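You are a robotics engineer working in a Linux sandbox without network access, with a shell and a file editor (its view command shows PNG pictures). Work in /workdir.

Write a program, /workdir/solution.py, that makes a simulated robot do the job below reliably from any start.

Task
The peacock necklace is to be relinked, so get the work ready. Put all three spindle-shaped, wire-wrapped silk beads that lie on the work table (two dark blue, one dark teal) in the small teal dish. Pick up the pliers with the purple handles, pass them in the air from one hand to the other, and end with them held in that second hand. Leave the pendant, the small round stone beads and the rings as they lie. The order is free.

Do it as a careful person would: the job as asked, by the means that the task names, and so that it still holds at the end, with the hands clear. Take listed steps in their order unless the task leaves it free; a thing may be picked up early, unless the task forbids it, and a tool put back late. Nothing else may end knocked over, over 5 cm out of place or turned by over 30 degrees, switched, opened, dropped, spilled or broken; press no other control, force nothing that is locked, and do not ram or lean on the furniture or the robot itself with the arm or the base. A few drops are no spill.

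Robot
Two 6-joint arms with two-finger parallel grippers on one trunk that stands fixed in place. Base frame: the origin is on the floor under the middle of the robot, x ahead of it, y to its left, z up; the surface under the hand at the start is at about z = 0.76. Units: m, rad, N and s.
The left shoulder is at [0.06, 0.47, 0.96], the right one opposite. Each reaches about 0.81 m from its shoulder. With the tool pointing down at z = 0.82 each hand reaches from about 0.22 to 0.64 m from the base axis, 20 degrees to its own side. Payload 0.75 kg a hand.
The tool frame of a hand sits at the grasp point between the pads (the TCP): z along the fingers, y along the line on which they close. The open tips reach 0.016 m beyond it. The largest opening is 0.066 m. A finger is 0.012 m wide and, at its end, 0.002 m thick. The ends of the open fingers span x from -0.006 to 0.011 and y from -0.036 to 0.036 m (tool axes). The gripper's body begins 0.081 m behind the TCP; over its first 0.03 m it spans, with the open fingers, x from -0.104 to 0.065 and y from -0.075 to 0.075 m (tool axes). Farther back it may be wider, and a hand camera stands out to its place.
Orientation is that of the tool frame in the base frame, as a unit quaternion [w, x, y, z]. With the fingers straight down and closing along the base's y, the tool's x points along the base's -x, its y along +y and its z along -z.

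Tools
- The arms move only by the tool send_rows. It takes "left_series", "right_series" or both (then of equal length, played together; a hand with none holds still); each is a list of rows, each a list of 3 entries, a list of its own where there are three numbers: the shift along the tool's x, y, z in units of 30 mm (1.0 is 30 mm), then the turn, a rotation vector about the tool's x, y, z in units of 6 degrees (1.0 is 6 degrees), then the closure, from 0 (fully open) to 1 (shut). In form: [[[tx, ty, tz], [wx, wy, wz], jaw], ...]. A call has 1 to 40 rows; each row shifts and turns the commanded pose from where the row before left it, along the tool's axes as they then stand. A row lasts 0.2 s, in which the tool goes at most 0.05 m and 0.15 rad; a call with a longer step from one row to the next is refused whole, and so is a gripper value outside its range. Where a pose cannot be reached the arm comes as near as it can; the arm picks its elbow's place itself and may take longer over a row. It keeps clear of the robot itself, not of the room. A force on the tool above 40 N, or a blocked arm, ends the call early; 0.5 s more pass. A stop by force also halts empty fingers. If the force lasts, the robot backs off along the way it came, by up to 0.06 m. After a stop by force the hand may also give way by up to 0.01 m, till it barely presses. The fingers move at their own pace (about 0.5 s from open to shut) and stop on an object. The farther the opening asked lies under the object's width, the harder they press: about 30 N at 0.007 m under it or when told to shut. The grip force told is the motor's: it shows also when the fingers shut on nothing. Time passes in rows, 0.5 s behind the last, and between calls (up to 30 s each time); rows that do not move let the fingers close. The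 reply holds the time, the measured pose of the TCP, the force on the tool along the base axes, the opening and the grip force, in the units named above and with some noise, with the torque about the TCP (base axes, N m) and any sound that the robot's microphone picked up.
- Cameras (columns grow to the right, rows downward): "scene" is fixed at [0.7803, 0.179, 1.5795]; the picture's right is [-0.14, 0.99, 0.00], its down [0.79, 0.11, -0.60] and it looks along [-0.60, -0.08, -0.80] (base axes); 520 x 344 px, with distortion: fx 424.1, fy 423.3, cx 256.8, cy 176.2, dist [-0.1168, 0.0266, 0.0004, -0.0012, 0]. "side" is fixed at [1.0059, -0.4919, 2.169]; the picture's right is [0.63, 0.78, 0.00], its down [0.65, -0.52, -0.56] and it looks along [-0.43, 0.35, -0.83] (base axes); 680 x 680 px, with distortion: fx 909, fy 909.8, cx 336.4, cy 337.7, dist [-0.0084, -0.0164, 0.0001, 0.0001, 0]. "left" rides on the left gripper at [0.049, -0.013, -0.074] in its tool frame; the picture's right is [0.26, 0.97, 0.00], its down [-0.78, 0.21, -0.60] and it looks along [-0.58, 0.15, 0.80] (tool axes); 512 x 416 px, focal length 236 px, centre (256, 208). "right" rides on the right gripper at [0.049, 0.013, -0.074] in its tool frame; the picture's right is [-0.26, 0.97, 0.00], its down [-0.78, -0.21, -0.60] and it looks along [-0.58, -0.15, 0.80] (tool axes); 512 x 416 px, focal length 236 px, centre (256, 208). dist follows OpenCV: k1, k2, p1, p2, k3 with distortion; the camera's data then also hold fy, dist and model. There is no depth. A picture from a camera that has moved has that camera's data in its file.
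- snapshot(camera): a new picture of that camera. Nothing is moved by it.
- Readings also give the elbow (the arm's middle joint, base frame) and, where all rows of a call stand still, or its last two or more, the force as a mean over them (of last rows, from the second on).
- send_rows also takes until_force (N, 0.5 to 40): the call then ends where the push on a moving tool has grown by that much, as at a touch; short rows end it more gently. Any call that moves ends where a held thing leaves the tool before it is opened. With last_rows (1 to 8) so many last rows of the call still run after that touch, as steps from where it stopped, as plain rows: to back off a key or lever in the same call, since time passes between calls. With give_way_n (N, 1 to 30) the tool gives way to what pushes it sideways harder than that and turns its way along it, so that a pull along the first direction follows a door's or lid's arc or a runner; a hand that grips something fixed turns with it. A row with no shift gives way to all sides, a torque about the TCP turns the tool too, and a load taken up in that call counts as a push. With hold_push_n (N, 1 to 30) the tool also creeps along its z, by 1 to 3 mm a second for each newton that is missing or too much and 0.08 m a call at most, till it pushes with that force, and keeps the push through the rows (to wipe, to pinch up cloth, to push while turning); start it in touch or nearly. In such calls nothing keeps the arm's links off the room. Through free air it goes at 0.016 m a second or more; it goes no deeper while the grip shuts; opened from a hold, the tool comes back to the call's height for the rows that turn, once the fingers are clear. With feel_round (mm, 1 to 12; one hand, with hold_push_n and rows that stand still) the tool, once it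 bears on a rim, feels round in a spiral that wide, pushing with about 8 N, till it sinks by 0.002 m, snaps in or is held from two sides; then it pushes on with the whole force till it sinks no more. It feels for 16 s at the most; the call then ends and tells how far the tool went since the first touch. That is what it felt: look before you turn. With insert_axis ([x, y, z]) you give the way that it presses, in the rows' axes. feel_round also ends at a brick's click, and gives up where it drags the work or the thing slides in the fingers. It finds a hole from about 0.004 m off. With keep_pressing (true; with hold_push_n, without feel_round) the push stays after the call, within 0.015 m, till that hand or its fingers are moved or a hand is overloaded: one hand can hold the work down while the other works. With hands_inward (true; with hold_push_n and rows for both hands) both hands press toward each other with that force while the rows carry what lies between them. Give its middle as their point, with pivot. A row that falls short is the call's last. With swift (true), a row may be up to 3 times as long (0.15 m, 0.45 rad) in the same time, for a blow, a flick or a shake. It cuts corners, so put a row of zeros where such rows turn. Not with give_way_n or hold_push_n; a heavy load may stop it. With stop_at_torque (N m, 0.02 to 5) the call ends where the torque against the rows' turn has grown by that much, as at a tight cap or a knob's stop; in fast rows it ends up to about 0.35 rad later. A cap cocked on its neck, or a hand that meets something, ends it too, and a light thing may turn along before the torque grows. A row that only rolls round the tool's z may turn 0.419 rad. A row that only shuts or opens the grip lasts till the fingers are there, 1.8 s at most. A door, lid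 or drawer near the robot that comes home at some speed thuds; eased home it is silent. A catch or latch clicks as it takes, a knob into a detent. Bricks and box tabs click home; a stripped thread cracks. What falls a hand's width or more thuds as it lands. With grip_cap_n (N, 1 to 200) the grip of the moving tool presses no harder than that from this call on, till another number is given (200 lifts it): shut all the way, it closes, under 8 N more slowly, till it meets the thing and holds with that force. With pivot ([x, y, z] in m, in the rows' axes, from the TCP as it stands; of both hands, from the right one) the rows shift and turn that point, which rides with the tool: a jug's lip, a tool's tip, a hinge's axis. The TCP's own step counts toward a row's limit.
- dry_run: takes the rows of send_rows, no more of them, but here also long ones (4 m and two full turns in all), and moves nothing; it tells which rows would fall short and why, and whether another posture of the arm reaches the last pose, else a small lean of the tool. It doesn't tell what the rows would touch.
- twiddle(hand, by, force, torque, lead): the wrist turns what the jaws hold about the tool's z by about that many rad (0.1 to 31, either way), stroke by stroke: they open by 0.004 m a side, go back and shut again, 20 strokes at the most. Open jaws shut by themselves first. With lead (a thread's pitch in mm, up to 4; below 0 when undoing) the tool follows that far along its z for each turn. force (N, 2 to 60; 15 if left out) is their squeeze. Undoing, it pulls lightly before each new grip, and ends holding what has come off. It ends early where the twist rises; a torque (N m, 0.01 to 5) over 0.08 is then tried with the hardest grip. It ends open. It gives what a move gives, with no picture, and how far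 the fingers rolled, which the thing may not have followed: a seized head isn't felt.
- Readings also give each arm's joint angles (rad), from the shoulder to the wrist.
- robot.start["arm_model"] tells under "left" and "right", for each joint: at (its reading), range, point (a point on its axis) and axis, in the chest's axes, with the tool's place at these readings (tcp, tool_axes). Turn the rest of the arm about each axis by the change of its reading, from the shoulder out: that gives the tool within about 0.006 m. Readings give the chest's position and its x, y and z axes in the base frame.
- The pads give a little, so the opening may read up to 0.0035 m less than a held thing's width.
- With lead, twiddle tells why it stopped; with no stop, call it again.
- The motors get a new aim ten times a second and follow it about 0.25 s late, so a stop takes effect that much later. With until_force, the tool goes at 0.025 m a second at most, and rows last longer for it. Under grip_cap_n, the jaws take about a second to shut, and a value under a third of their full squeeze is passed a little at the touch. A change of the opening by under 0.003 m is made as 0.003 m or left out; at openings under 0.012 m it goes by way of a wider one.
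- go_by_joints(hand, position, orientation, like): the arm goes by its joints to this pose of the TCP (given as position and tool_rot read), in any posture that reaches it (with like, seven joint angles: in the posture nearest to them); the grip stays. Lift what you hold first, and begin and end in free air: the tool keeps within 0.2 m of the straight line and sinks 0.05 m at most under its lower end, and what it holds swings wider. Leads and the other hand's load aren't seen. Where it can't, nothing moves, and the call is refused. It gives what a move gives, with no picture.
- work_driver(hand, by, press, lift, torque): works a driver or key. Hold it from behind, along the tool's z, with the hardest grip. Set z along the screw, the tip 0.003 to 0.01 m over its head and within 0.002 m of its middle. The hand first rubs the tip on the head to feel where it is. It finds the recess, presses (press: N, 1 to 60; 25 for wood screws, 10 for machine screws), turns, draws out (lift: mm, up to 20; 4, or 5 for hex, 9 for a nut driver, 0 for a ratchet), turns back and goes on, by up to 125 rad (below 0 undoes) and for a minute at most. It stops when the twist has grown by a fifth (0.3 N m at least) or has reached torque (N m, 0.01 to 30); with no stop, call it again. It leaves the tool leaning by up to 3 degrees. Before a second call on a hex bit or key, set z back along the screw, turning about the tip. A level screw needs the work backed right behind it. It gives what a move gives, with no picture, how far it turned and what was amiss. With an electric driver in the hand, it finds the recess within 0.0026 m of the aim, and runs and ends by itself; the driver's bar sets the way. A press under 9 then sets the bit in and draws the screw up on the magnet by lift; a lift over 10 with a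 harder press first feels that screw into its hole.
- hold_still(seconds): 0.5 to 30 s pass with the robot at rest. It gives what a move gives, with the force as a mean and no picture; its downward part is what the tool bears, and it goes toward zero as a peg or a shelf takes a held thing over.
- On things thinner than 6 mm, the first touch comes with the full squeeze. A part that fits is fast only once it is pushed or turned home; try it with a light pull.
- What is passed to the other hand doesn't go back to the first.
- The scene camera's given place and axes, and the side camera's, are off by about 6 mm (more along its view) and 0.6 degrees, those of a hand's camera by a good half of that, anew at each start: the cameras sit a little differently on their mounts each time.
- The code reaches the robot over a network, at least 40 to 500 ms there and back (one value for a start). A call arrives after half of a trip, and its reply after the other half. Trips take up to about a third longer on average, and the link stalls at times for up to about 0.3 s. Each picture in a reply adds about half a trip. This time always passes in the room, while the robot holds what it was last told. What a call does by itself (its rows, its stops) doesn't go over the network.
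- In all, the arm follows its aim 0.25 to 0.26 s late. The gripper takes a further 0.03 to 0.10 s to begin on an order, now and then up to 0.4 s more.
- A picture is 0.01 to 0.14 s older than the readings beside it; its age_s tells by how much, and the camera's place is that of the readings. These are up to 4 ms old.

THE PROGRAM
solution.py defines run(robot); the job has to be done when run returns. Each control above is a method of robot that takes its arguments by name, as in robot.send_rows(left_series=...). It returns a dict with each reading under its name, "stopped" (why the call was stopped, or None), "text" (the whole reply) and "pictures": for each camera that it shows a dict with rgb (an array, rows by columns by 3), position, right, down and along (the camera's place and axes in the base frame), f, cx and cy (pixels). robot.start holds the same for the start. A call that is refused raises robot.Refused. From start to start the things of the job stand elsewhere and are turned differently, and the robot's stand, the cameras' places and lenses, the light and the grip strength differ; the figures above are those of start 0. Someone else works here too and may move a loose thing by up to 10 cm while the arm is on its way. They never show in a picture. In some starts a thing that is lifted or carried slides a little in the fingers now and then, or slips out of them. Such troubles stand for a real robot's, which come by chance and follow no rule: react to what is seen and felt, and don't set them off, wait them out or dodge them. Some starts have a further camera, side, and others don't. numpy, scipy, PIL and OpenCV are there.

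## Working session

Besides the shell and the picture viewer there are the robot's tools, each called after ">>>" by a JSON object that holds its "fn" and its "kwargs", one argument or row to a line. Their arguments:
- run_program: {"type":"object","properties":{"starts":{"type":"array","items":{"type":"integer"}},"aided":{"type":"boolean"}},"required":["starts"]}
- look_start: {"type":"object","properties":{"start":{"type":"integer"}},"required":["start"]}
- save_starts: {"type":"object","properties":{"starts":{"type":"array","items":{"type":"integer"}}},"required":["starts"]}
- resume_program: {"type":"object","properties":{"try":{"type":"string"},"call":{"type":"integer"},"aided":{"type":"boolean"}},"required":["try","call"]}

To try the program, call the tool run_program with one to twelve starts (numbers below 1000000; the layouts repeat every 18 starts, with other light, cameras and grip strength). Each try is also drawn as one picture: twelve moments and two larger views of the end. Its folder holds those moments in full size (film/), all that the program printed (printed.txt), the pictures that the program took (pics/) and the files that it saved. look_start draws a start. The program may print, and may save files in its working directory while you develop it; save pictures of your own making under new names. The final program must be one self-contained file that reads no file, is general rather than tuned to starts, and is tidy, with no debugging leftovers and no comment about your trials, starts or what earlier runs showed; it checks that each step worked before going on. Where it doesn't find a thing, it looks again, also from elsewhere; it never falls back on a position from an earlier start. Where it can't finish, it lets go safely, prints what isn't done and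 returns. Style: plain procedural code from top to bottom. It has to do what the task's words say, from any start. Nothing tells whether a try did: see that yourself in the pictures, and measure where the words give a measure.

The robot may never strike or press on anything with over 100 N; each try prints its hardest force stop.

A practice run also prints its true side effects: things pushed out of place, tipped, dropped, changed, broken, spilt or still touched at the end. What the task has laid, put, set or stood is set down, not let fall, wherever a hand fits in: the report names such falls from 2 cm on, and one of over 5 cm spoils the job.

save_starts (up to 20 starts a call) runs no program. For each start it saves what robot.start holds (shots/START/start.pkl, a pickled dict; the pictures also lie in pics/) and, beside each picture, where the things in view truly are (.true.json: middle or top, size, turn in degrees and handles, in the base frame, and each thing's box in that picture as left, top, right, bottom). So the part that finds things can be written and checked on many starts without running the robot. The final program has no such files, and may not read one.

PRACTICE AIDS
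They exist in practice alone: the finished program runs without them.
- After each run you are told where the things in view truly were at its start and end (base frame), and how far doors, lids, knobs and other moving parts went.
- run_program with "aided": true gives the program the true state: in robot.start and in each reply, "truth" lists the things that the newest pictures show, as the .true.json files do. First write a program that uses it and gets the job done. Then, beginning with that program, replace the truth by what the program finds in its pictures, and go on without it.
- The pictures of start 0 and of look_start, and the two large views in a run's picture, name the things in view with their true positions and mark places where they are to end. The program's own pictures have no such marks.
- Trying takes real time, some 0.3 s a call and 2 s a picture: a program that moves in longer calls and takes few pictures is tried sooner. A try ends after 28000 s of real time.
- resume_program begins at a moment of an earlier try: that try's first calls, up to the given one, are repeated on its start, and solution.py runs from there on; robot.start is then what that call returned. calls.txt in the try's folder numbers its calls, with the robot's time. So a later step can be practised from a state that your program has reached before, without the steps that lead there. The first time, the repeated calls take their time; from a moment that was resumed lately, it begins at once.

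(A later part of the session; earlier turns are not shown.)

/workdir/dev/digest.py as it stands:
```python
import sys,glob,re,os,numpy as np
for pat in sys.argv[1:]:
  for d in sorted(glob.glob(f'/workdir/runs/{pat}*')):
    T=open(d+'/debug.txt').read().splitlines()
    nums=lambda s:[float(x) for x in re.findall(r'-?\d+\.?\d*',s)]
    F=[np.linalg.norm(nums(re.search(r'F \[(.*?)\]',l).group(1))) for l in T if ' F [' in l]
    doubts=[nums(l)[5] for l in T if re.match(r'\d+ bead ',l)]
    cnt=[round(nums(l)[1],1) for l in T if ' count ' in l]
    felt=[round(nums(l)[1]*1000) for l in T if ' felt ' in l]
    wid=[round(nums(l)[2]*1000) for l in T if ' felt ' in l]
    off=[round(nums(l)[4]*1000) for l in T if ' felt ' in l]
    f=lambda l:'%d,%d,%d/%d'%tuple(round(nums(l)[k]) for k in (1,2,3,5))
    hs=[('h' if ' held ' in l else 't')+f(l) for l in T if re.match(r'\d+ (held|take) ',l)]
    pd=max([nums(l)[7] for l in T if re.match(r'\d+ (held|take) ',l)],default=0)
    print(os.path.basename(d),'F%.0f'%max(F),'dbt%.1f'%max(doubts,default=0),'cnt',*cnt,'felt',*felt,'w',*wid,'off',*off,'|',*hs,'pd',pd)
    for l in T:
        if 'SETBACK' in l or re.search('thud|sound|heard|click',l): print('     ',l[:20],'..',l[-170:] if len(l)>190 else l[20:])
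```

>>> {"fn": "run_program", "kwargs": {
  "starts": [12,200,201,202,203,204,205,206]
}}

```text
start 12: the program ran to its end; ended at 239 s after 127 calls; force stops 0; side effects: none; picture: runs/011_start12/film.png
truly, at the start (base frame, m): wire-wrapped silk bead middle [0.345, -0.134, 0.765], turned -105.0 degrees; findings dish middle [0.38, -0.012, 0.77], turned -69.0 degrees; wire-wrapped silk bead middle [0.291, 0.024, 0.765], turned -79.0 degrees; wire-wrapped silk bead middle [0.361, 0.081, 0.765], turned 120.0 degrees; chain-nose pliers middle [0.305, 0.281, 0.764], turned -71.0 degrees; chain-nose pliers handle middle [0.335, 0.3, 0.764], turned to -0.0 degrees (shut 17.0, open 0.0); round-nose pliers handle middle [0.539, -0.215, 0.764], turned to -0.0 degrees (shut 17.0, open 0.0); peacock pendant middle [0.538, 0.047, 0.766], turned -90.0 degrees; round-nose pliers middle [0.563, -0.242, 0.764], turned 28.0 degrees; stone bead link middle [0.559, 0.063, 0.764], turned 90.0 degrees; round pendant blank middle [0.516, -0.032, 0.761], turned -90.0 degrees; stone bead link middle [0.559, 0.032, 0.764], turned -90.0 degrees; silver bangle middle [0.54, -0.38, 0.769], turned -90.0 degrees; stone bead link middle [0.589, -0.018, 0.764], turned 174.0 degrees; small clear bag middle [0.625, 0.049, 0.761]; flat-nose pliers middle [0.557, 0.373, 0.764], turned -18.0 degrees
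truly, at the end (base frame, m): wire-wrapped silk bead middle [0.378, 0.001, 0.772], turned -173.0 degrees; findings dish middle [0.38, -0.013, 0.77], turned -68.0 degrees; wire-wrapped silk bead middle [0.376, -0.012, 0.772], turned -15.0 degrees; wire-wrapped silk bead middle [0.367, -0.023, 0.772], turned 130.0 degrees; chain-nose pliers middle [0.417, 0.154, 0.926], turned 12.0 degrees; chain-nose pliers handle middle [0.434, 0.153, 0.907], turned to 16.5 degrees (shut 17.0, open 0.0); peacock pendant middle [0.538, 0.047, 0.766], turned -90.0 degrees; stone bead link middle [0.559, 0.063, 0.764], turned 90.0 degrees; stone bead link middle [0.559, 0.032, 0.764], turned -90.0 degrees; round pendant blank middle [0.516, -0.032, 0.761], turned -90.0 degrees; small clear bag middle [0.625, 0.049, 0.761]; stone bead link middle [0.589, -0.018, 0.764], turned 174.0 degrees; flat-nose pliers middle [0.557, 0.373, 0.764], turned -18.0 degrees; flat-nose pliers handle middle [0.56, 0.408, 0.764], turned to -0.0 degrees (shut 17.0, open 0.0); steel bench block middle [0.54, 0.57, 0.769], turned -84.0 degrees; copper disc middle [0.515, 0.635, 0.761], turned -90.0 degrees
truly, parts that move: chain-nose pliers handle turns from 17 (shut) to 0 (open) degrees: -0 at the start, -0 to 16.5 on the way, 16.5 at the end; round-nose pliers handle turns from 17 (shut) to 0 (open) degrees: -0 at the start, -0 to -0 on the way, -0 at the end; flat-nose pliers handle turns from 17 (shut) to 0 (open) degrees: -0 at the start, -0 to -0 on the way, -0 at the end
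Done: the beads are in the dish and the second hand holds the pliers.

start 200: the program ran to its end; ended at 262 s after 131 calls; force stops 0; side effects: none; picture: runs/011_start200/film.png
truly, at the start (base frame, m): wire-wrapped silk bead middle [0.362, 0.017, 0.765], turned -92.0 degrees; findings dish middle [0.472, -0.022, 0.77], turned 11.0 degrees; wire-wrapped silk bead middle [0.31, -0.083, 0.765], turned 76.0 degrees; wire-wrapped silk bead middle [0.401, 0.132, 0.765], turned -164.0 degrees; chain-nose pliers middle [0.435, 0.368, 0.764], turned -64.0 degrees; chain-nose pliers handle middle [0.464, 0.39, 0.764], turned to -0.0 degrees (shut 17.0, open 0.0); round-nose pliers handle middle [0.639, -0.165, 0.764], turned to -0.0 degrees (shut 17.0, open 0.0); peacock pendant middle [0.638, 0.097, 0.766], turned -90.0 degrees; round-nose pliers middle [0.663, -0.192, 0.764], turned 28.0 degrees; round pendant blank middle [0.616, 0.018, 0.761], turned -90.0 degrees; silver bangle middle [0.64, -0.33, 0.769], turned -90.0 degrees; leather polishing block middle [0.62, -0.43, 0.772], turned -20.0 degrees; flat-nose pliers middle [0.657, 0.423, 0.764], turned -18.0 degrees; small clear bag middle [0.725, 0.099, 0.761]
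truly, at the end (base frame, m): wire-wrapped silk bead middle [0.475, -0.009, 0.772], turned 161.0 degrees; findings dish middle [0.471, -0.025, 0.77], turned 11.0 degrees; wire-wrapped silk bead middle [0.463, -0.045, 0.772], turned -9.0 degrees; wire-wrapped silk bead middle [0.47, -0.031, 0.772], turned 165.0 degrees; chain-nose pliers middle [0.398, 0.15, 0.913], turned 58.0 degrees; chain-nose pliers handle middle [0.415, 0.14, 0.896], turned to 16.5 degrees (shut 17.0, open 0.0); peacock pendant middle [0.638, 0.097, 0.766], turned -90.0 degrees; round pendant blank middle [0.616, 0.018, 0.761], turned -90.0 degrees; stone bead link middle [0.659, 0.113, 0.764], turned 90.0 degrees; stone bead link middle [0.659, 0.082, 0.764], turned -90.0 degrees; stone bead link middle [0.689, 0.032, 0.764], turned 174.0 degrees; small clear bag middle [0.725, 0.099, 0.761]; flat-nose pliers middle [0.657, 0.423, 0.764], turned -18.0 degrees; turquoise bead middle [0.625, 0.505, 0.764], turned -43.0 degrees; round-nose pliers handle middle [0.639, -0.165, 0.764], turned to -0.0 degrees (shut 17.0, open 0.0); flat-nose pliers handle middle [0.66, 0.458, 0.764], turned to -0.0 degrees (shut 17.0, open 0.0)
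truly, parts that move: chain-nose pliers handle turns from 17 (shut) to 0 (open) degrees: -0 at the start, -0 to 16.5 on the way, 16.5 at the end; round-nose pliers handle turns from 17 (shut) to 0 (open) degrees: -0 at the start, -0 to -0 on the way, -0 at the end; flat-nose pliers handle turns from 17 (shut) to 0 (open) degrees: -0 at the start, -0 to -0 on the way, -0 at the end; kitchen scale tare button slides from 0 (shut) to 2 (open) mm: -0 at the start, -0 to -0 on the way, -0 at the end
Done: the beads are in the dish and the second hand holds the pliers.

start 201: the program ran to its end; ended at 244 s after 126 calls; force stops 0; side effects: none; picture: runs/011_start201/film.png
truly, at the start (base frame, m): wire-wrapped silk bead middle [0.495, -0.123, 0.765], turned 76.0 degrees; findings dish middle [0.39, 0.044, 0.77], turned 113.0 degrees; wire-wrapped silk bead middle [0.353, -0.037, 0.765], turned 160.0 degrees; wire-wrapped silk bead middle [0.489, 0.128, 0.765], turned -59.0 degrees; chain-nose pliers middle [0.338, 0.24, 0.764], turned -39.0 degrees; chain-nose pliers handle middle [0.354, 0.273, 0.764], turned to -0.0 degrees (shut 17.0, open 0.0); round-nose pliers handle middle [0.589, -0.215, 0.764], turned to -0.0 degrees (shut 17.0, open 0.0); round pendant blank middle [0.566, -0.032, 0.761], turned -90.0 degrees; round-nose pliers middle [0.613, -0.242, 0.764], turned 28.0 degrees
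truly, at the end (base frame, m): wire-wrapped silk bead middle [0.393, 0.046, 0.772], turned 55.0 degrees; findings dish middle [0.388, 0.047, 0.77], turned 112.0 degrees; wire-wrapped silk bead middle [0.374, 0.054, 0.772], turned -125.0 degrees; wire-wrapped silk bead middle [0.405, 0.03, 0.772], turned 49.0 degrees; chain-nose pliers middle [0.42, 0.158, 0.929], turned 25.0 degrees; chain-nose pliers handle middle [0.439, 0.156, 0.912], turned to 16.5 degrees (shut 17.0, open 0.0); peacock pendant middle [0.588, 0.047, 0.766], turned -90.0 degrees; stone bead link middle [0.609, 0.063, 0.764], turned 90.0 degrees; pendant bail middle [0.608, 0.048, 0.763], turned -81.0 degrees; stone bead link middle [0.609, 0.032, 0.764], turned -90.0 degrees; round pendant blank middle [0.566, -0.032, 0.761], turned -90.0 degrees; lobster clasp middle [0.662, 0.053, 0.762], turned 161.0 degrees; lobster clasp middle [0.659, 0.043, 0.762], turned -32.0 degrees; small clear bag middle [0.675, 0.049, 0.761]; flat-nose pliers middle [0.607, 0.373, 0.764], turned -18.0 degrees; stone bead link middle [0.639, -0.018, 0.764], turned 174.0 degrees
truly, parts that move: chain-nose pliers handle turns from 17 (shut) to 0 (open) degrees: -0 at the start, -0 to 16.5 on the way, 16.5 at the end; round-nose pliers handle turns from 17 (shut) to 0 (open) degrees: -0 at the start, -0 to -0 on the way, -0 at the end; flat-nose pliers handle turns from 17 (shut) to 0 (open) degrees: -0 at the start, -0 to -0 on the way, -0 at the end
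Done: the beads are in the dish and the second hand holds the pliers.

start 202: the program ran to its end; ended at 295 s after 125 calls; force stops 0; side effects: none; picture: runs/011_start202/film.png
truly, at the start (base frame, m): wire-wrapped silk bead middle [0.424, -0.134, 0.765], turned 82.0 degrees; findings dish middle [0.457, -0.049, 0.77], turned 87.0 degrees; wire-wrapped silk bead middle [0.313, 0.027, 0.765], turned -125.0 degrees; wire-wrapped silk bead middle [0.417, 0.089, 0.765], turned -36.0 degrees; chain-nose pliers middle [0.352, 0.157, 0.764], turned -84.0 degrees; chain-nose pliers handle middle [0.386, 0.169, 0.764], turned to -0.0 degrees (shut 17.0, open 0.0); round-nose pliers handle middle [0.589, -0.165, 0.764], turned to -0.0 degrees (shut 17.0, open 0.0); howlite bead middle [0.56, -0.255, 0.764], turned 4.0 degrees; round-nose pliers middle [0.613, -0.192, 0.764], turned 28.0 degrees; round pendant blank middle [0.566, 0.018, 0.761], turned -90.0 degrees; peacock pendant middle [0.588, 0.098, 0.766], turned -90.0 degrees; pendant bail middle [0.608, 0.098, 0.763], turned -81.0 degrees; stone bead link middle [0.609, 0.113, 0.764], turned 90.0 degrees; stone bead link middle [0.609, 0.082, 0.764], turned -90.0 degrees; silver bangle middle [0.59, -0.33, 0.769], turned -90.0 degrees; stone bead link middle [0.639, 0.032, 0.764], turned 174.0 degrees
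truly, at the end (base frame, m): wire-wrapped silk bead middle [0.447, -0.07, 0.772], turned -30.0 degrees; findings dish middle [0.455, -0.052, 0.77], turned 87.0 degrees; wire-wrapped silk bead middle [0.472, -0.053, 0.773], turned 126.0 degrees; wire-wrapped silk bead middle [0.457, -0.055, 0.772], turned -32.0 degrees; chain-nose pliers middle [0.343, 0.044, 0.916], turned 60.0 degrees; chain-nose pliers handle middle [0.359, 0.034, 0.899], turned to 16.5 degrees (shut 17.0, open 0.0); round pendant blank middle [0.566, 0.018, 0.761], turned -90.0 degrees; peacock pendant middle [0.588, 0.098, 0.766], turned -90.0 degrees; stone bead link middle [0.609, 0.082, 0.764], turned -90.0 degrees; pendant bail middle [0.608, 0.098, 0.763], turned -81.0 degrees; stone bead link middle [0.609, 0.113, 0.764], turned 90.0 degrees; stone bead link middle [0.639, 0.032, 0.764], turned 174.0 degrees; round-nose pliers handle middle [0.589, -0.165, 0.764], turned to -0.0 degrees (shut 17.0, open 0.0); small clear bag middle [0.675, 0.099, 0.761]; flat-nose pliers middle [0.607, 0.423, 0.764], turned -18.0 degrees; round-nose pliers middle [0.613, -0.192, 0.764], turned 28.0 degrees
truly, parts that move: chain-nose pliers handle turns from 17 (shut) to 0 (open) degrees: -0 at the start, -0 to 16.5 on the way, 16.5 at the end; round-nose pliers handle turns from 17 (shut) to 0 (open) degrees: -0 at the start, -0 to -0 on the way, -0 at the end; flat-nose pliers handle turns from 17 (shut) to 0 (open) degrees: -0 at the start, -0 to -0 on the way, -0 at the end
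Done: the beads are in the dish and the second hand holds the pliers.

start 203: the program ran to its end; ended at 244 s after 129 calls; force stops 0; side effects: none; picture: runs/011_start203/film.png
truly, at the start (base frame, m): wire-wrapped silk bead middle [0.343, -0.118, 0.765], turned -148.0 degrees; findings dish middle [0.401, 0.006, 0.77], turned -140.0 degrees; wire-wrapped silk bead middle [0.333, 0.133, 0.765], turned -95.0 degrees; wire-wrapped silk bead middle [0.461, 0.219, 0.765], turned -20.0 degrees; chain-nose pliers middle [0.302, 0.254, 0.764], turned -150.0 degrees; chain-nose pliers handle middle [0.327, 0.227, 0.764], turned to -0.0 degrees (shut 17.0, open 0.0); round pendant blank middle [0.566, 0.018, 0.761], turned -90.0 degrees; round-nose pliers handle middle [0.589, -0.165, 0.764], turned to -0.0 degrees (shut 17.0, open 0.0); wire offcut middle [0.615, -0.1, 0.76], turned -25.0 degrees; round-nose pliers middle [0.613, -0.192, 0.764], turned 28.0 degrees; peacock pendant middle [0.588, 0.098, 0.766], turned -90.0 degrees; stone bead link middle [0.609, 0.113, 0.764], turned 90.0 degrees; stone bead link middle [0.609, 0.082, 0.764], turned -90.0 degrees; stone bead link middle [0.639, 0.032, 0.764], turned 174.0 degrees; stone bead link middle [0.653, 0.15, 0.764], turned 45.0 degrees; flat-nose pliers middle [0.607, 0.423, 0.764], turned -18.0 degrees
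truly, at the end (base frame, m): wire-wrapped silk bead middle [0.399, -0.009, 0.772], turned 177.0 degrees; findings dish middle [0.402, 0.005, 0.77], turned -140.0 degrees; wire-wrapped silk bead middle [0.399, 0.005, 0.773], turned -8.0 degrees; wire-wrapped silk bead middle [0.405, 0.015, 0.772], turned -12.0 degrees; chain-nose pliers middle [0.409, 0.145, 0.917], turned 7.0 degrees; chain-nose pliers handle middle [0.427, 0.144, 0.9], turned to 16.5 degrees (shut 17.0, open 0.0); peacock pendant middle [0.588, 0.098, 0.766], turned -90.0 degrees; stone bead link middle [0.609, 0.113, 0.764], turned 90.0 degrees; round pendant blank middle [0.566, 0.018, 0.761], turned -90.0 degrees; stone bead link middle [0.609, 0.082, 0.764], turned -90.0 degrees; stone bead link middle [0.653, 0.15, 0.764], turned 45.0 degrees; stone bead link middle [0.639, 0.032, 0.764], turned 174.0 degrees; small clear bag middle [0.675, 0.099, 0.761]; wire offcut middle [0.615, -0.1, 0.76], turned -25.0 degrees; flat-nose pliers middle [0.607, 0.423, 0.764], turned -18.0 degrees; round-nose pliers handle middle [0.589, -0.165, 0.764], turned to -0.0 degrees (shut 17.0, open 0.0)
truly, parts that move: chain-nose pliers handle turns from 17 (shut) to 0 (open) degrees: -0 at the start, -0 to 16.5 on the way, 16.5 at the end; round-nose pliers handle turns from 17 (shut) to 0 (open) degrees: -0 at the start, -0 to -0 on the way, -0 at the end; flat-nose pliers handle turns from 17 (shut) to 0 (open) degrees: -0 at the start, -0 to -0 on the way, -0 at the end
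Done: the beads are in the dish and the second hand holds the pliers.

start 204: the program ran to its end; ended at 510 s after 229 calls; force stops 0; side effects: none; picture: runs/011_start204/film.png
truly, at the start (base frame, m): wire-wrapped silk bead middle [0.338, -0.064, 0.765], turned 151.0 degrees; findings dish middle [0.437, -0.114, 0.77], turned 151.0 degrees; wire-wrapped silk bead middle [0.432, 0.024, 0.765], turned -111.0 degrees; wire-wrapped silk bead middle [0.343, 0.105, 0.765], turned 176.0 degrees; chain-nose pliers middle [0.331, 0.206, 0.764], turned 7.0 degrees; round-nose pliers handle middle [0.589, -0.215, 0.764], turned to -0.0 degrees (shut 17.0, open 0.0); round pendant blank middle [0.566, -0.032, 0.761], turned -90.0 degrees; round-nose pliers middle [0.613, -0.242, 0.764], turned 28.0 degrees; chain-nose pliers handle middle [0.319, 0.24, 0.764], turned to -0.0 degrees (shut 17.0, open 0.0); peacock pendant middle [0.588, 0.047, 0.766], turned -90.0 degrees; stone bead link middle [0.609, 0.032, 0.764], turned -90.0 degrees; pendant bail middle [0.608, 0.048, 0.763], turned -81.0 degrees; silver bangle middle [0.59, -0.38, 0.769], turned -90.0 degrees; stone bead link middle [0.609, 0.063, 0.764], turned 90.0 degrees; small clear bag middle [0.675, 0.049, 0.761]; leather polishing block middle [0.57, -0.48, 0.772], turned -20.0 degrees
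truly, at the end (base frame, m): wire-wrapped silk bead middle [0.454, -0.106, 0.772], turned 114.0 degrees; findings dish middle [0.436, -0.115, 0.77], turned 151.0 degrees; wire-wrapped silk bead middle [0.443, -0.117, 0.772], turned 131.0 degrees; wire-wrapped silk bead middle [0.427, -0.125, 0.772], turned 124.0 degrees; chain-nose pliers middle [0.432, 0.032, 0.927], turned 17.0 degrees; chain-nose pliers handle middle [0.449, 0.031, 0.909], turned to 16.5 degrees (shut 17.0, open 0.0); round pendant blank middle [0.566, -0.032, 0.761], turned -90.0 degrees; peacock pendant middle [0.588, 0.047, 0.766], turned -90.0 degrees; stone bead link middle [0.609, 0.032, 0.764], turned -90.0 degrees; pendant bail middle [0.608, 0.048, 0.763], turned -81.0 degrees; stone bead link middle [0.609, 0.063, 0.764], turned 90.0 degrees; small clear bag middle [0.675, 0.049, 0.761]; round-nose pliers handle middle [0.589, -0.215, 0.764], turned to -0.0 degrees (shut 17.0, open 0.0); flat-nose pliers middle [0.607, 0.373, 0.764], turned -18.0 degrees; flat-nose pliers handle middle [0.61, 0.408, 0.764], turned to -0.0 degrees (shut 17.0, open 0.0); steel bench block middle [0.59, 0.57, 0.769], turned -84.0 degrees
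truly, parts that move: round-nose pliers handle turns from 17 (shut) to 0 (open) degrees: -0 at the start, -0 to -0 on the way, -0 at the end; chain-nose pliers handle turns from 17 (shut) to 0 (open) degrees: -0 at the start, -0 to 16.5 on the way, 16.5 at the end; kitchen scale tare button slides from 0 (shut) to 2 (open) mm: -0 at the start, -0 to -0 on the way, -0 at the end; flat-nose pliers handle turns from 17 (shut) to 0 (open) degrees: -0 at the start, -0 to -0 on the way, -0 at the end
Beads: no bead lies where one was expected
Beads: no bead lies where one was expected
Pliers: the pliers are not where they were expected
Beads: no bead lies where one was expected
Done: the beads are in the dish and the second hand holds the pliers.

start 205: the program ran to its end; ended at 364 s after 177 calls; force stops 0; side effects: none; picture: runs/011_start205/film.png
truly, at the start (base frame, m): wire-wrapped silk bead middle [0.332, -0.118, 0.765], turned 77.0 degrees; findings dish middle [0.398, 0.027, 0.77], turned 179.0 degrees; wire-wrapped silk bead middle [0.39, 0.126, 0.765], turned 140.0 degrees; wire-wrapped silk bead middle [0.532, 0.207, 0.765], turned -136.0 degrees; chain-nose pliers middle [0.45, 0.244, 0.764], turned -89.0 degrees; chain-nose pliers handle middle [0.485, 0.253, 0.764], turned to -0.0 degrees (shut 17.0, open 0.0); peacock pendant middle [0.638, 0.097, 0.766], turned -90.0 degrees; stone bead link middle [0.659, 0.113, 0.764], turned 90.0 degrees; round pendant blank middle [0.616, 0.018, 0.761], turned -90.0 degrees; stone bead link middle [0.659, 0.082, 0.764], turned -90.0 degrees; round-nose pliers handle middle [0.639, -0.165, 0.764], turned to -0.0 degrees (shut 17.0, open 0.0); round-nose pliers middle [0.663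, -0.192, 0.764], turned 28.0 degrees; flat-nose pliers middle [0.657, 0.423, 0.764], turned -18.0 degrees; stone bead link middle [0.689, 0.032, 0.764], turned 174.0 degrees; small clear bag middle [0.725, 0.099, 0.761]
truly, at the end (base frame, m): wire-wrapped silk bead middle [0.386, 0.034, 0.772], turned 49.0 degrees; findings dish middle [0.398, 0.026, 0.77], turned 179.0 degrees; wire-wrapped silk bead middle [0.4, 0.029, 0.773], turned -135.0 degrees; wire-wrapped silk bead middle [0.405, 0.017, 0.772], turned -131.0 degrees; chain-nose pliers middle [0.414, 0.157, 0.924], turned 79.0 degrees; chain-nose pliers handle middle [0.432, 0.141, 0.915], turned to 16.5 degrees (shut 17.0, open 0.0); peacock pendant middle [0.638, 0.097, 0.766], turned -90.0 degrees; round pendant blank middle [0.616, 0.018, 0.761], turned -90.0 degrees; stone bead link middle [0.659, 0.113, 0.764], turned 90.0 degrees; stone bead link middle [0.659, 0.082, 0.764], turned -90.0 degrees; stone bead link middle [0.689, 0.032, 0.764], turned 174.0 degrees; round-nose pliers handle middle [0.639, -0.165, 0.764], turned to -0.0 degrees (shut 17.0, open 0.0); flat-nose pliers middle [0.657, 0.423, 0.764], turned -18.0 degrees; flat-nose pliers handle middle [0.66, 0.458, 0.764], turned to -0.0 degrees (shut 17.0, open 0.0); round-nose pliers middle [0.663, -0.192, 0.764], turned 28.0 degrees; steel bench block middle [0.64, 0.62, 0.769], turned -84.0 degrees
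truly, parts that move: chain-nose pliers handle turns from 17 (shut) to 0 (open) degrees: -0 at the start, -0 to 16.5 on the way, 16.5 at the end; round-nose pliers handle turns from 17 (shut) to 0 (open) degrees: -0 at the start, -0 to -0 on the way, -0 at the end; flat-nose pliers handle turns from 17 (shut) to 0 (open) degrees: -0 at the start, -0 to -0 on the way, -0 at the end; kitchen scale tare button slides from 0 (shut) to 2 (open) mm: -0 at the start, -0 to -0 on the way, -0 at the end
Pliers: the pliers are not where they were expected
Beads: no bead lies where one was expected
Done: the beads are in the dish and the second hand holds the pliers.

start 206: the program ran to its end; ended at 264 s after 133 calls; force stops 0; side effects: none; picture: runs/011_start206/film.png
truly, at the start (base frame, m): wire-wrapped silk bead middle [0.309, -0.124, 0.765], turned 52.0 degrees; findings dish middle [0.373, 0.009, 0.77], turned -111.0 degrees; wire-wrapped silk bead middle [0.27, -0.003, 0.765], turned -87.0 degrees; wire-wrapped silk bead middle [0.347, 0.17, 0.765], turned 49.0 degrees; chain-nose pliers middle [0.247, 0.142, 0.764], turned 98.0 degrees; chain-nose pliers handle middle [0.213, 0.128, 0.764], turned to -0.0 degrees (shut 17.0, open 0.0); flat-nose pliers middle [0.557, 0.323, 0.764], turned -18.0 degrees; flat-nose pliers handle middle [0.56, 0.358, 0.764], turned to -0.0 degrees (shut 17.0, open 0.0); turquoise bead middle [0.525, 0.405, 0.764], turned -43.0 degrees; peacock pendant middle [0.538, -0.002, 0.766], turned -90.0 degrees; stone bead link middle [0.559, 0.013, 0.764], turned 90.0 degrees; stone bead link middle [0.603, 0.05, 0.764], turned 45.0 degrees; round pendant blank middle [0.516, -0.082, 0.761], turned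 -90.0 degrees; stone bead link middle [0.559, -0.018, 0.764], turned -90.0 degrees; small clear bag middle [0.625, -0.001, 0.761]; round-nose pliers handle middle [0.539, -0.265, 0.764], turned to -0.0 degrees (shut 17.0, open 0.0)
truly, at the end (base frame, m): wire-wrapped silk bead middle [0.373, 0.011, 0.772], turned 40.0 degrees; findings dish middle [0.373, 0.009, 0.77], turned -111.0 degrees; wire-wrapped silk bead middle [0.381, -0.001, 0.772], turned 7.0 degrees; wire-wrapped silk bead middle [0.365, 0.02, 0.772], turned 49.0 degrees; chain-nose pliers middle [0.386, 0.166, 0.931], turned 17.0 degrees; chain-nose pliers handle middle [0.402, 0.165, 0.911], turned to 16.5 degrees (shut 17.0, open 0.0); flat-nose pliers middle [0.557, 0.323, 0.764], turned -18.0 degrees; peacock pendant middle [0.538, -0.002, 0.766], turned -90.0 degrees; stone bead link middle [0.559, 0.013, 0.764], turned 90.0 degrees; stone bead link middle [0.603, 0.05, 0.764], turned 45.0 degrees; stone bead link middle [0.559, -0.018, 0.764], turned -90.0 degrees; flat-nose pliers handle middle [0.56, 0.358, 0.764], turned to -0.0 degrees (shut 17.0, open 0.0); turquoise bead middle [0.525, 0.405, 0.764], turned -43.0 degrees; round pendant blank middle [0.516, -0.082, 0.761], turned -90.0 degrees; small clear bag middle [0.625, -0.001, 0.761]; stone bead link middle [0.589, -0.068, 0.764], turned 174.0 degrees
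truly, parts that move: chain-nose pliers handle turns from 17 (shut) to 0 (open) degrees: -0 at the start, -0 to 16.5 on the way, 16.5 at the end; flat-nose pliers handle turns from 17 (shut) to 0 (open) degrees: -0 at the start, -0 to -0 on the way, -0 at the end; round-nose pliers handle turns from 17 (shut) to 0 (open) degrees: -0 at the start, -0 to -0 on the way, -0 at the end
Done: the beads are in the dish and the second hand holds the pliers.
```

```bash
cd /workdir/dev; python3 digest.py 011
```

```text
011_start12 F30 dbt2.7 cnt 1.0 1.9 3.1 felt 1 1 1 0 w 9 9 10 33 off 2 -3 3 1 | h0,1,-3/1 h-2,1,-1/3 t-1,4,75/4 t4,3,-20/4 h4,0,-19/2 pd 0.37
011_start200 F34 dbt2.9 cnt 1.0 2.0 2.5 felt 0 0 1 0 w 10 10 9 32 off -4 -4 -2 2 | h2,1,-1/-24 h3,1,-2/-28 t-1,25,72/25 t-2,-1,24/25 t0,-2,-16/25 h1,0,-17/25 pd 0.29
011_start201 F27 dbt1.4 cnt 1.0 1.8 3.1 felt 0 4 -2 0 w 9 9 9 33 off 1 4 -4 -1 | h0,1,-3/-1 h-1,1,-2/0 t-15,-14,70/3 t-6,2,25/2 t-2,2,-15/2 h-3,0,-15/1 pd 0.31
011_start202 F31 dbt2.3 cnt 0.9 2.0 2.9 felt 0 -1 1 0 w 10 9 9 33 off 0 2 -2 1 | h-2,2,-2/-24 h-1,1,-3/-26 t18,37,80/29 t-5,1,26/29 t1,-2,-17/29 h1,-1,-18/28 pd 0.43
011_start203 F31 dbt0.7 cnt 0.9 1.6 2.6 felt 2 2 0 0 w 9 9 10 33 off -2 -1 -2 0 | h0,1,0/1 h0,1,-2/0 t-12,-2,65/0 t2,-1,24/-2 t3,1,-18/0 h3,0,-17/-3 pd 0.29
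011_start204 F34 dbt1.4 cnt 0.6 2.0 2.0 2.2 3.1 2.0 3.6 felt 1 0 0 0 w 9 9 10 33 off -2 2 -2 -2 | h1,1,-7/-9 h-3,1,-2/0 t-8,-8,86/4 t0,-2,25/4 t0,-1,-18/6 h0,0,-15/2 pd 0.45
      254 SETBACK no bead  .. lies where one was expected
      284 SETBACK no bead  .. lies where one was expected
      314 SETBACK the plie .. rs are not where they were expected
      402 SETBACK no bead  .. lies where one was expected
011_start205 F29 dbt2.6 cnt 0.8 2.1 2.6 2.3 3.1 felt 2 0 0 0 w 9 9 10 34 off -3 -1 -1 2 | h0,1,-5/-4 h7,0,-8/-59 t-6,7,72/58 t0,-1,24/58 t-2,0,-18/57 h-2,-2,-18/58 pd 0.35
      177 SETBACK the plie .. rs are not where they were expected
      256 SETBACK no bead  .. lies where one was expected
011_start206 F30 dbt2.4 cnt 0.9 1.7 3.0 felt -2 1 0 0 w 10 10 10 33 off 0 -4 2 -1 | h-1,2,0/4 h-2,1,0/1 t8,-3,85/6 t-9,-1,-16/5 t1,-1,24/7 t-4,-1,-16/6 h-4,-1,-14/4 pd 0.38
```

```bash
cd /workdir/dev && wc -l p*.py && cat p1_head.py p2_see.py
```

```text
   88 p1_head.py
  250 p2_see.py
  208 p3_move.py
  417 p4_task.py
   35 plmodel.py
  998 total
"""Put the three silk beads in the teal dish, then pass the purple pliers from hand to hand.

The fixed cameras tell roughly where things lie. Every grasp is then aimed with the hand's own
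camera, relative to the fingertips, and the height of the table is felt by a light touch.
A hand's place always means the point midway between its fingertips.
"""
import cv2
import numpy as np
from scipy import ndimage
from scipy.optimize import least_squares
from scipy.spatial.transform import Rotation
import pickle  # DBG
DBG = {"log": [], "t": 0}  # DBG
def dbg(*a):  # DBG
    with open("debug.txt", "a") as f: print("%.0f" % DBG["t"], *[np.round(x, 4) if isinstance(x, (np.ndarray, float)) else x for x in a], file=f)  # DBG

UP = np.array([0.0, 0.0, 1.0])

# The table, and the part of it that is searched, drawn from above with one cell per millimetre.
TABLE_Z = 0.76
CELL = 0.001
MAP_X, MAP_Y = np.mgrid[0.15:0.72:CELL, -0.52:0.52:CELL]

# The things.
BEAD_COUNT = 3
BEAD_LENGTH, BEAD_RADIUS, BEAD_AREA = 0.029, 0.0055, 0.00027
LITTLE_DOUBT, MOST_DOUBT = 2.3, 4.0      # how unlike a bead a dark patch may look
DISH_RIM, DISH_FOOT, DISH_HEIGHT, DISH_FLOOR = 0.039, 0.027, 0.019, 0.007
# A sleeve of the open pliers: distance behind the pivot, from the middle line, and its radius.
SLEEVE = np.array([[0.0285, 0.0131, 0.0058], [0.045, 0.0195, 0.0056], [0.055, 0.0233, 0.0055],
                   [0.065, 0.0262, 0.0053], [0.075, 0.0278, 0.0052], [0.085, 0.0278, 0.0051],
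                   [0.095, 0.0257, 0.0050], [0.1015, 0.0239, 0.0049]])
PLIERS_NOSE = -0.03
PLIERS_SHUT = np.radians(8.25)           # how far each handle swings when they are squeezed
FIRST_GRIP, SECOND_GRIP = 0.034, 0.075   # where the two hands take them, behind the pivot
# The openings that tell of a good hold, and the force of the grip.
BEAD_WIDTHS, BEAD_FORCE = (0.005, 0.015), 15
PLIERS_WIDTHS, PLIERS_FORCE = (0.018, 0.058), 50

# The hand, in its tool frame.
FULL_OPENING = 0.066
TIP = np.array([0.002, 0.0, 0.0155])
FINGER_OUTLINE = np.array([[0.011, 0.0443, -0.004], [0.0071, 0.0352, 0.0155],
                           [0.0072, 0.0335, 0.0155], [-0.0029, 0.0335, 0.0155],
                           [-0.007, 0.0335, -0.0135]])

# The arm. Friction leaves each joint this far from its aim while it turns up or down.
JOINTS = [0, 1, 3, 4, 5, 6]
LAG_UP = np.array([-0.003, -0.011, -0.009, -0.002, -0.001, -0.004])
LAG_DOWN = np.array([0.003, 0.025, 0.006, 0.002, 0.005, 0.004])
EASY_REACH, FULL_REACH = 0.56, 0.59     # from the shoulder to the wrist
WRIST_TO_TIP = 0.2155
MOST_LEAN = np.radians(36)


class Setback(Exception):
    """A step did not work."""


# ---------------------------------------------------------------- geometry

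def turn(vector):
    """The rotation matrix of a rotation vector."""
    return cv2.Rodrigues(np.asarray(vector, float))[0]


def turn_vector(matrix):
    return Rotation.from_matrix(matrix).as_rotvec()


def length(vector):
    return np.linalg.norm(vector, axis=-1)


def apart(a, b):
    """The distance between two places as seen from above."""
    return length(a[..., :2] - b[..., :2])


def above(place, height):
    """The point at this height over the table."""
    return np.array([place[0], place[1], TABLE_Z + height])


def heading_of(direction):
    return np.arctan2(direction[1], direction[0])


# ---------------------------------------------------------------- pictures

def make_view(picture, mount_shift=(0.0, 0.0, 0.0)):
    """A picture with its camera; mount_shift corrects the camera's place, in its own axes."""
    axes = np.array([picture["right"], picture["down"], picture["along"]], float).T
    axes = Rotation.from_matrix(axes).as_matrix()
    lens = np.array([[picture["f"], 0, picture["cx"] - 0.5],
                     [0, picture.get("fy", picture["f"]), picture["cy"] - 0.5], [0, 0, 1]])
    return {"rgb": cv2.GaussianBlur(np.asarray(picture["rgb"], np.float32), (0, 0), 0.7),
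            "place": np.asarray(picture["position"]) + axes @ mount_shift, "axes": axes,
            "lens": lens, "dist": np.asarray(picture.get("dist", np.zeros(5)), float)}


def project(view, points):
    """The pixel columns and rows of points; far outside the picture where they are out of view."""
    local = (points - view["place"]) @ view["axes"]
    depth = np.maximum(local[..., 2], 1e-6)
    x, y = local[..., 0] / depth, local[..., 1] / depth
    r2 = x * x + y * y
    k1, k2, p1, p2, k3 = view["dist"]
    gain = 1 + r2 * (k1 + r2 * (k2 + r2 * k3))
    u = view["lens"][0, 0] * (x * gain + 2 * p1 * x * y + p2 * (r2 + 2 * x * x))
    v = view["lens"][1, 1] * (y * gain + p1 * (r2 + 2 * y * y) + 2 * p2 * x * y)
    return (np.where(r2 < 2.2, u + view["lens"][0, 2], -99).astype(np.float32),
            np.where(r2 < 2.2, v + view["lens"][1, 2], -99).astype(np.float32))


def sample(view, image, points):
    """What an image of this view shows at a grid of points; 0 where they are out of view."""
    return cv2.remap(image.astype(np.float32), *project(view, points), cv2.INTER_LINEAR)


def table_map(height):
    return np.dstack([MAP_X, MAP_Y, np.full(MAP_X.shape, TABLE_Z + height)])


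def rays(view, pixels):
    flat = cv2.undistortPoints(np.asarray(pixels, float).reshape(-1, 1, 2),
                               view["lens"], view["dist"]).reshape(-1, 2)
    directions = np.c_[flat, np.ones(len(flat))] @ view["axes"].T
    return directions / length(directions)[:, None]


def hit_level(view, directions, height):
    """Where rays meet the level at this height over the table."""
    reach = (TABLE_Z + height - view["place"][2]) / np.minimum(directions[:, 2], -1e-3)
    return view["place"] + directions * reach[:, None]


def table_colour(view):
    """The colour of the lit table in this view, which serves as its white."""
    colours = sample(view, view["rgb"], table_map(0)[170:470:8, ::8]).reshape(-1, 3)
    colours = colours[colours.sum(1) > 0]
    return np.median(colours[colours.sum(1) >= np.percentile(colours.sum(1), 60)], axis=0)


def add_colours(view, white):
    """Add the brightness and the colour classes, all relative to the table's colour."""
    relative = (view["rgb"] / white).astype(np.float32)
    red = np.log((relative[..., 0] + 0.06) / (relative[..., 1] + 0.06))
    blue = np.log((relative[..., 2] + 0.06) / (relative[..., 1] + 0.06))
    light = relative.mean(axis=2)
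    view.update(light=light, blue=relative[..., 2] - relative[..., :2].mean(axis=2),
                purple=(red + blue > 0.3) & (red > 0) & (blue > 0.18) & (light > 0.14),
                teal=(red < -0.22) & (blue > 0.05) & (light > 0.2),
                table=(np.hypot(red, blue) < 0.09) & (light > 0.25))
    return view


def outlines(mask, least_area):
    found = cv2.findContours(mask.astype(np.uint8), cv2.RETR_LIST, cv2.CHAIN_APPROX_NONE)[0]
    return [line[:, 0] for line in found if cv2.contourArea(line) >= least_area]


def patches_on_table(view, mask, height):
    """The outlines of a mask's patches in the searched area, with middle and area, largest first."""
    patches = []
    for line in outlines(mask, 8):
        points = hit_level(view, rays(view, line), height)
        middle = points.mean(axis=0)
        if MAP_X[0, 0] < middle[0] < MAP_X[-1, 0] and MAP_Y[0, 0] < middle[1] < MAP_Y[0, -1]:
            patches.append((line, middle, cv2.contourArea(points[:, :2].astype(np.float32))))
    return sorted(patches, key=lambda patch: -patch[2])


def find_mount_shift(picture, place, axes):
    """How far a hand camera sits from where it is said to, judged by the open fingers it sees."""
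    view = make_view(picture)
    light = np.clip(add_colours(view, table_colour(view))["light"], 0.2, 0.6)
    edge, outward = [], []
    for side in (-1, 1):
        corners = place + (FINGER_OUTLINE * [1, side, 1] - TIP) @ axes.T
        for a, b in zip(corners, corners[1:]):
            normal = np.cross(b - a, a - view["place"])
            normal *= np.sign(normal @ (a - corners.mean(axis=0))) / length(normal)
            points = np.linspace(a, b, 2 + min(14, int(length(b - a) / 0.001)))
            edge.extend(points)
            outward.extend([normal] * len(points))
    best = np.zeros(3)
    for step in (0.002, 0.0004):
        shifts = best + step * np.mgrid[-7:8, -7:8, -9:10].reshape(3, -1).T
        points = np.array(edge) - (shifts @ view["axes"].T)[:, None]
        aside = np.array(outward) * (step + 0.0002)
        contrast = sample(view, light, points + aside) - sample(view, light, points - aside)
        best = shifts[contrast.sum(axis=1).argmax()]
    return best


# ---------------------------------------------------------------- finding things

def find_dish(view):
    """The middle of the dish's foot, or None."""
    patches = patches_on_table(view, view["teal"], DISH_HEIGHT)
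    for _, middle, area in patches:
        if area < 0.0008:
            break
        pixels = np.vstack([line for line, other, size in patches
                            if apart(other, middle) < 1.6 * DISH_RIM and size > 0.0002])
        directions = rays(view, cv2.convexHull(pixels))
        rim, foot = hit_level(view, directions, DISH_HEIGHT), hit_level(view, directions, 0)

        def misses(x):
            edge = np.minimum(apart(rim, x) - DISH_RIM, apart(foot, x) - DISH_FOOT)
            return np.r_[edge - x[2], 0.7 * x[2]]

        fit = least_squares(misses, [middle[0], middle[1], 0], loss="soft_l1", f_scale=0.001)
        if np.median(abs(fit.fun)) < 0.0015 and abs(fit.x[2]) < 0.007:
            return above(fit.x, 0)
    return None


def dark_patches(shade):
    """The bead-sized dark patches of a table map, cut at several levels to part them from shadows."""
    disc = cv2.getStructuringElement(cv2.MORPH_ELLIPSE, (5, 5))
    shade = cv2.morphologyEx(cv2.morphologyEx(shade, cv2.MORPH_OPEN, np.ones((3, 3))),
                             cv2.MORPH_CLOSE, disc)
    patches = []
    for level in (0.46, 0.35, 0.26, 0.18):
        labels = ndimage.label(shade < level)[0]
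        for number, box in enumerate(ndimage.find_objects(labels), 1):
            box = tuple(slice(max(side.start - 8, 0), side.stop + 8) for side in box)
            if 110 < np.sum(labels[box] == number) < 750:
                patches.append((box, labels[box] == number))
    return patches


def find_beads(view):
    """Dark spindles lying on the table: dicts of place, heading and doubt, the surest first."""
    grid = table_map(BEAD_RADIUS)
    light, blue, table, teal = (sample(view, view[key], grid)
                                for key in ("light", "blue", "table", "teal"))
    shade = light / np.clip(cv2.dilate(cv2.blur(light, (7, 7)), np.ones((25, 25))), 0.55, 1.1)
    found = []
    for box, patch in dark_patches(shade):
        points = grid[box][patch]
        place = points.mean(axis=0)
        spread = np.cov(points[:, :2].T)
        fill = patch.sum() * CELL ** 2 / (4 * np.pi * np.sqrt(np.linalg.det(spread)))
        # Seen at a slant, the bead's height stretches its picture away from the camera.
        slant = (place - view["place"])[:2] / (view["place"][2] - place[2])
        sizes, directions = np.linalg.eigh(spread - np.outer(slant, slant) * BEAD_RADIUS ** 2 / 4)
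        across, along = 4 * np.sqrt(np.maximum(sizes, 0))
        gap = ndimage.distance_transform_edt(~patch)
        bare = (table[box] + teal[box])[(gap > 3) & (gap < 8)].mean()
        doubt = length([(along - BEAD_LENGTH) / 0.003, (across - 2 * BEAD_RADIUS) / 0.0022,
                        (1 - fill) / 0.04, (1 - bare) / 0.2,
                        max(np.median(shade[box][patch]) - 0.24, 0) / 0.06,
                        max(blue[box][patch].mean() - 0.045, 0) / 0.02])
        found.append({"place": place, "heading": heading_of(directions[:, 1]), "doubt": doubt})
        found[-1]["f"] = np.array([along * 1000, across * 1000, fill, bare, np.median(shade[box][patch]), blue[box][patch].mean(), length(slant)])  # DBG
    beads = []
    for bead in sorted(found, key=lambda bead: bead["doubt"]):
        if bead["doubt"] < MOST_DOUBT and all(apart(bead["place"], other["place"]) > 0.01
                                              for other in beads):
            beads.append(bead)
    return beads


def sleeve_balls(pliers):
    """The two purple sleeves as rows of balls: their middles and radii."""
    along = np.linspace(SLEEVE[0, 0], SLEEVE[-1, 0], 36)
    aside, radii = (np.interp(along, SLEEVE[:, 0], SLEEVE[:, k]) for k in (1, 2))
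    one = np.c_[along, aside, 0 * along] @ turn(-UP * pliers["squeeze"]).T
    return pliers["place"] + np.r_[one, one * [1, -1, 1]] @ pliers["axes"].T, np.r_[radii, radii]


def along_pliers(pliers, distance):
    """The point of the middle line that lies this far behind the pivot."""
    return pliers["place"] + pliers["axes"][:, 0] * distance


def fit_pliers(view, guess, play):
    """Fit the sleeves to the purple outlines near a guess; None if they do not match.

    Pliers are a dict: place (the pivot), axes (x toward the handles' ends, z along the pivot's
    pin) and squeeze. play tells how far the shift (3) and turn (3) may be off, in those axes.
    A seventh unknown takes up the pixels by which blur widens the outlines.
    """
    lines = outlines(view["purple"], 8)
    if not lines:
        return None
    pixels = np.vstack(lines)
    pixels = pixels[((pixels > 0) & (pixels < np.array(view["light"].shape[::-1]) - 1)).all(axis=1)]
    middle = along_pliers(guess, 0.06)
    directions = rays(view, pixels)
    directions = directions[length(np.cross(directions, middle - view["place"])) < 0.095]
    if len(directions) < 30:
        return None
    directions = directions[::1 + len(directions) // 200]
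    focal = view["lens"][0, 0]
    noise = 0.0008 + 0.4 * length(middle - view["place"]) / focal

    def varied(x):
        x = x[:6] * play
        axes = guess["axes"] @ turn(x[3:])
        return dict(guess, place=middle + guess["axes"] @ x[:3] - axes[:, 0] * 0.06, axes=axes)

    def misses(x):
        balls, radii = sleeve_balls(varied(x))
        balls = balls - view["place"]
        reach = length(balls)
        gaps = np.sqrt(np.maximum(reach ** 2 - (directions @ balls.T) ** 2, 0)) - radii
        angles = (gaps / reach).min(axis=1) - x[6] / focal
        return np.r_[angles * length(middle - view["place"]) / noise, np.tile(x / 3, 9)]

    fit = least_squares(misses, np.zeros(7), loss="soft_l1", max_nfev=25, ftol=1e-4)
    fit = least_squares(misses, fit.x, loss="cauchy", max_nfev=25, ftol=1e-4)
    pliers = varied(fit.x)
    matched = np.mean(abs(fit.fun[:len(directions)]) < 2)
    covered = sample(view, view["purple"], sleeve_balls(pliers)[0].reshape(2, -1, 3)).mean(axis=1)
    pliers["doubt"] = fit.cost / len(directions) + 1 - covered.mean()
    pliers["f"] = np.r_[matched, covered, fit.cost / len(directions), fit.x]  # DBG
    return pliers if matched > 0.6 and covered.min() > 0.3 and pliers["doubt"] < 0.8 else None


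def best_fit(view, guesses, play):
    fits = [fit_pliers(view, guess, play) for guess in guesses]
    return min((fit for fit in fits if fit), key=lambda fit: fit["doubt"], default=None)


def find_pliers(view):
    """The purple pliers lying on the table, or None."""
    patches = patches_on_table(view, view["purple"], 0.005)
    if not patches or patches[0][2] < 0.0003:
        return None
    near = [(middle, area) for _, middle, area in patches if apart(middle, patches[0][1]) < 0.08]
    middle = np.average([place for place, _ in near], axis=0, weights=[area for _, area in near])
    turns = [turn(UP * heading) for heading in np.arange(8) * np.pi / 4]
    guesses = [{"place": middle - axes[:, 0] * 0.065, "axes": axes, "squeeze": 0.0} for axes in turns]
    return best_fit(view, guesses, [0.02, 0.02, 0.005, 0.04, 0.04, 0.5])
```

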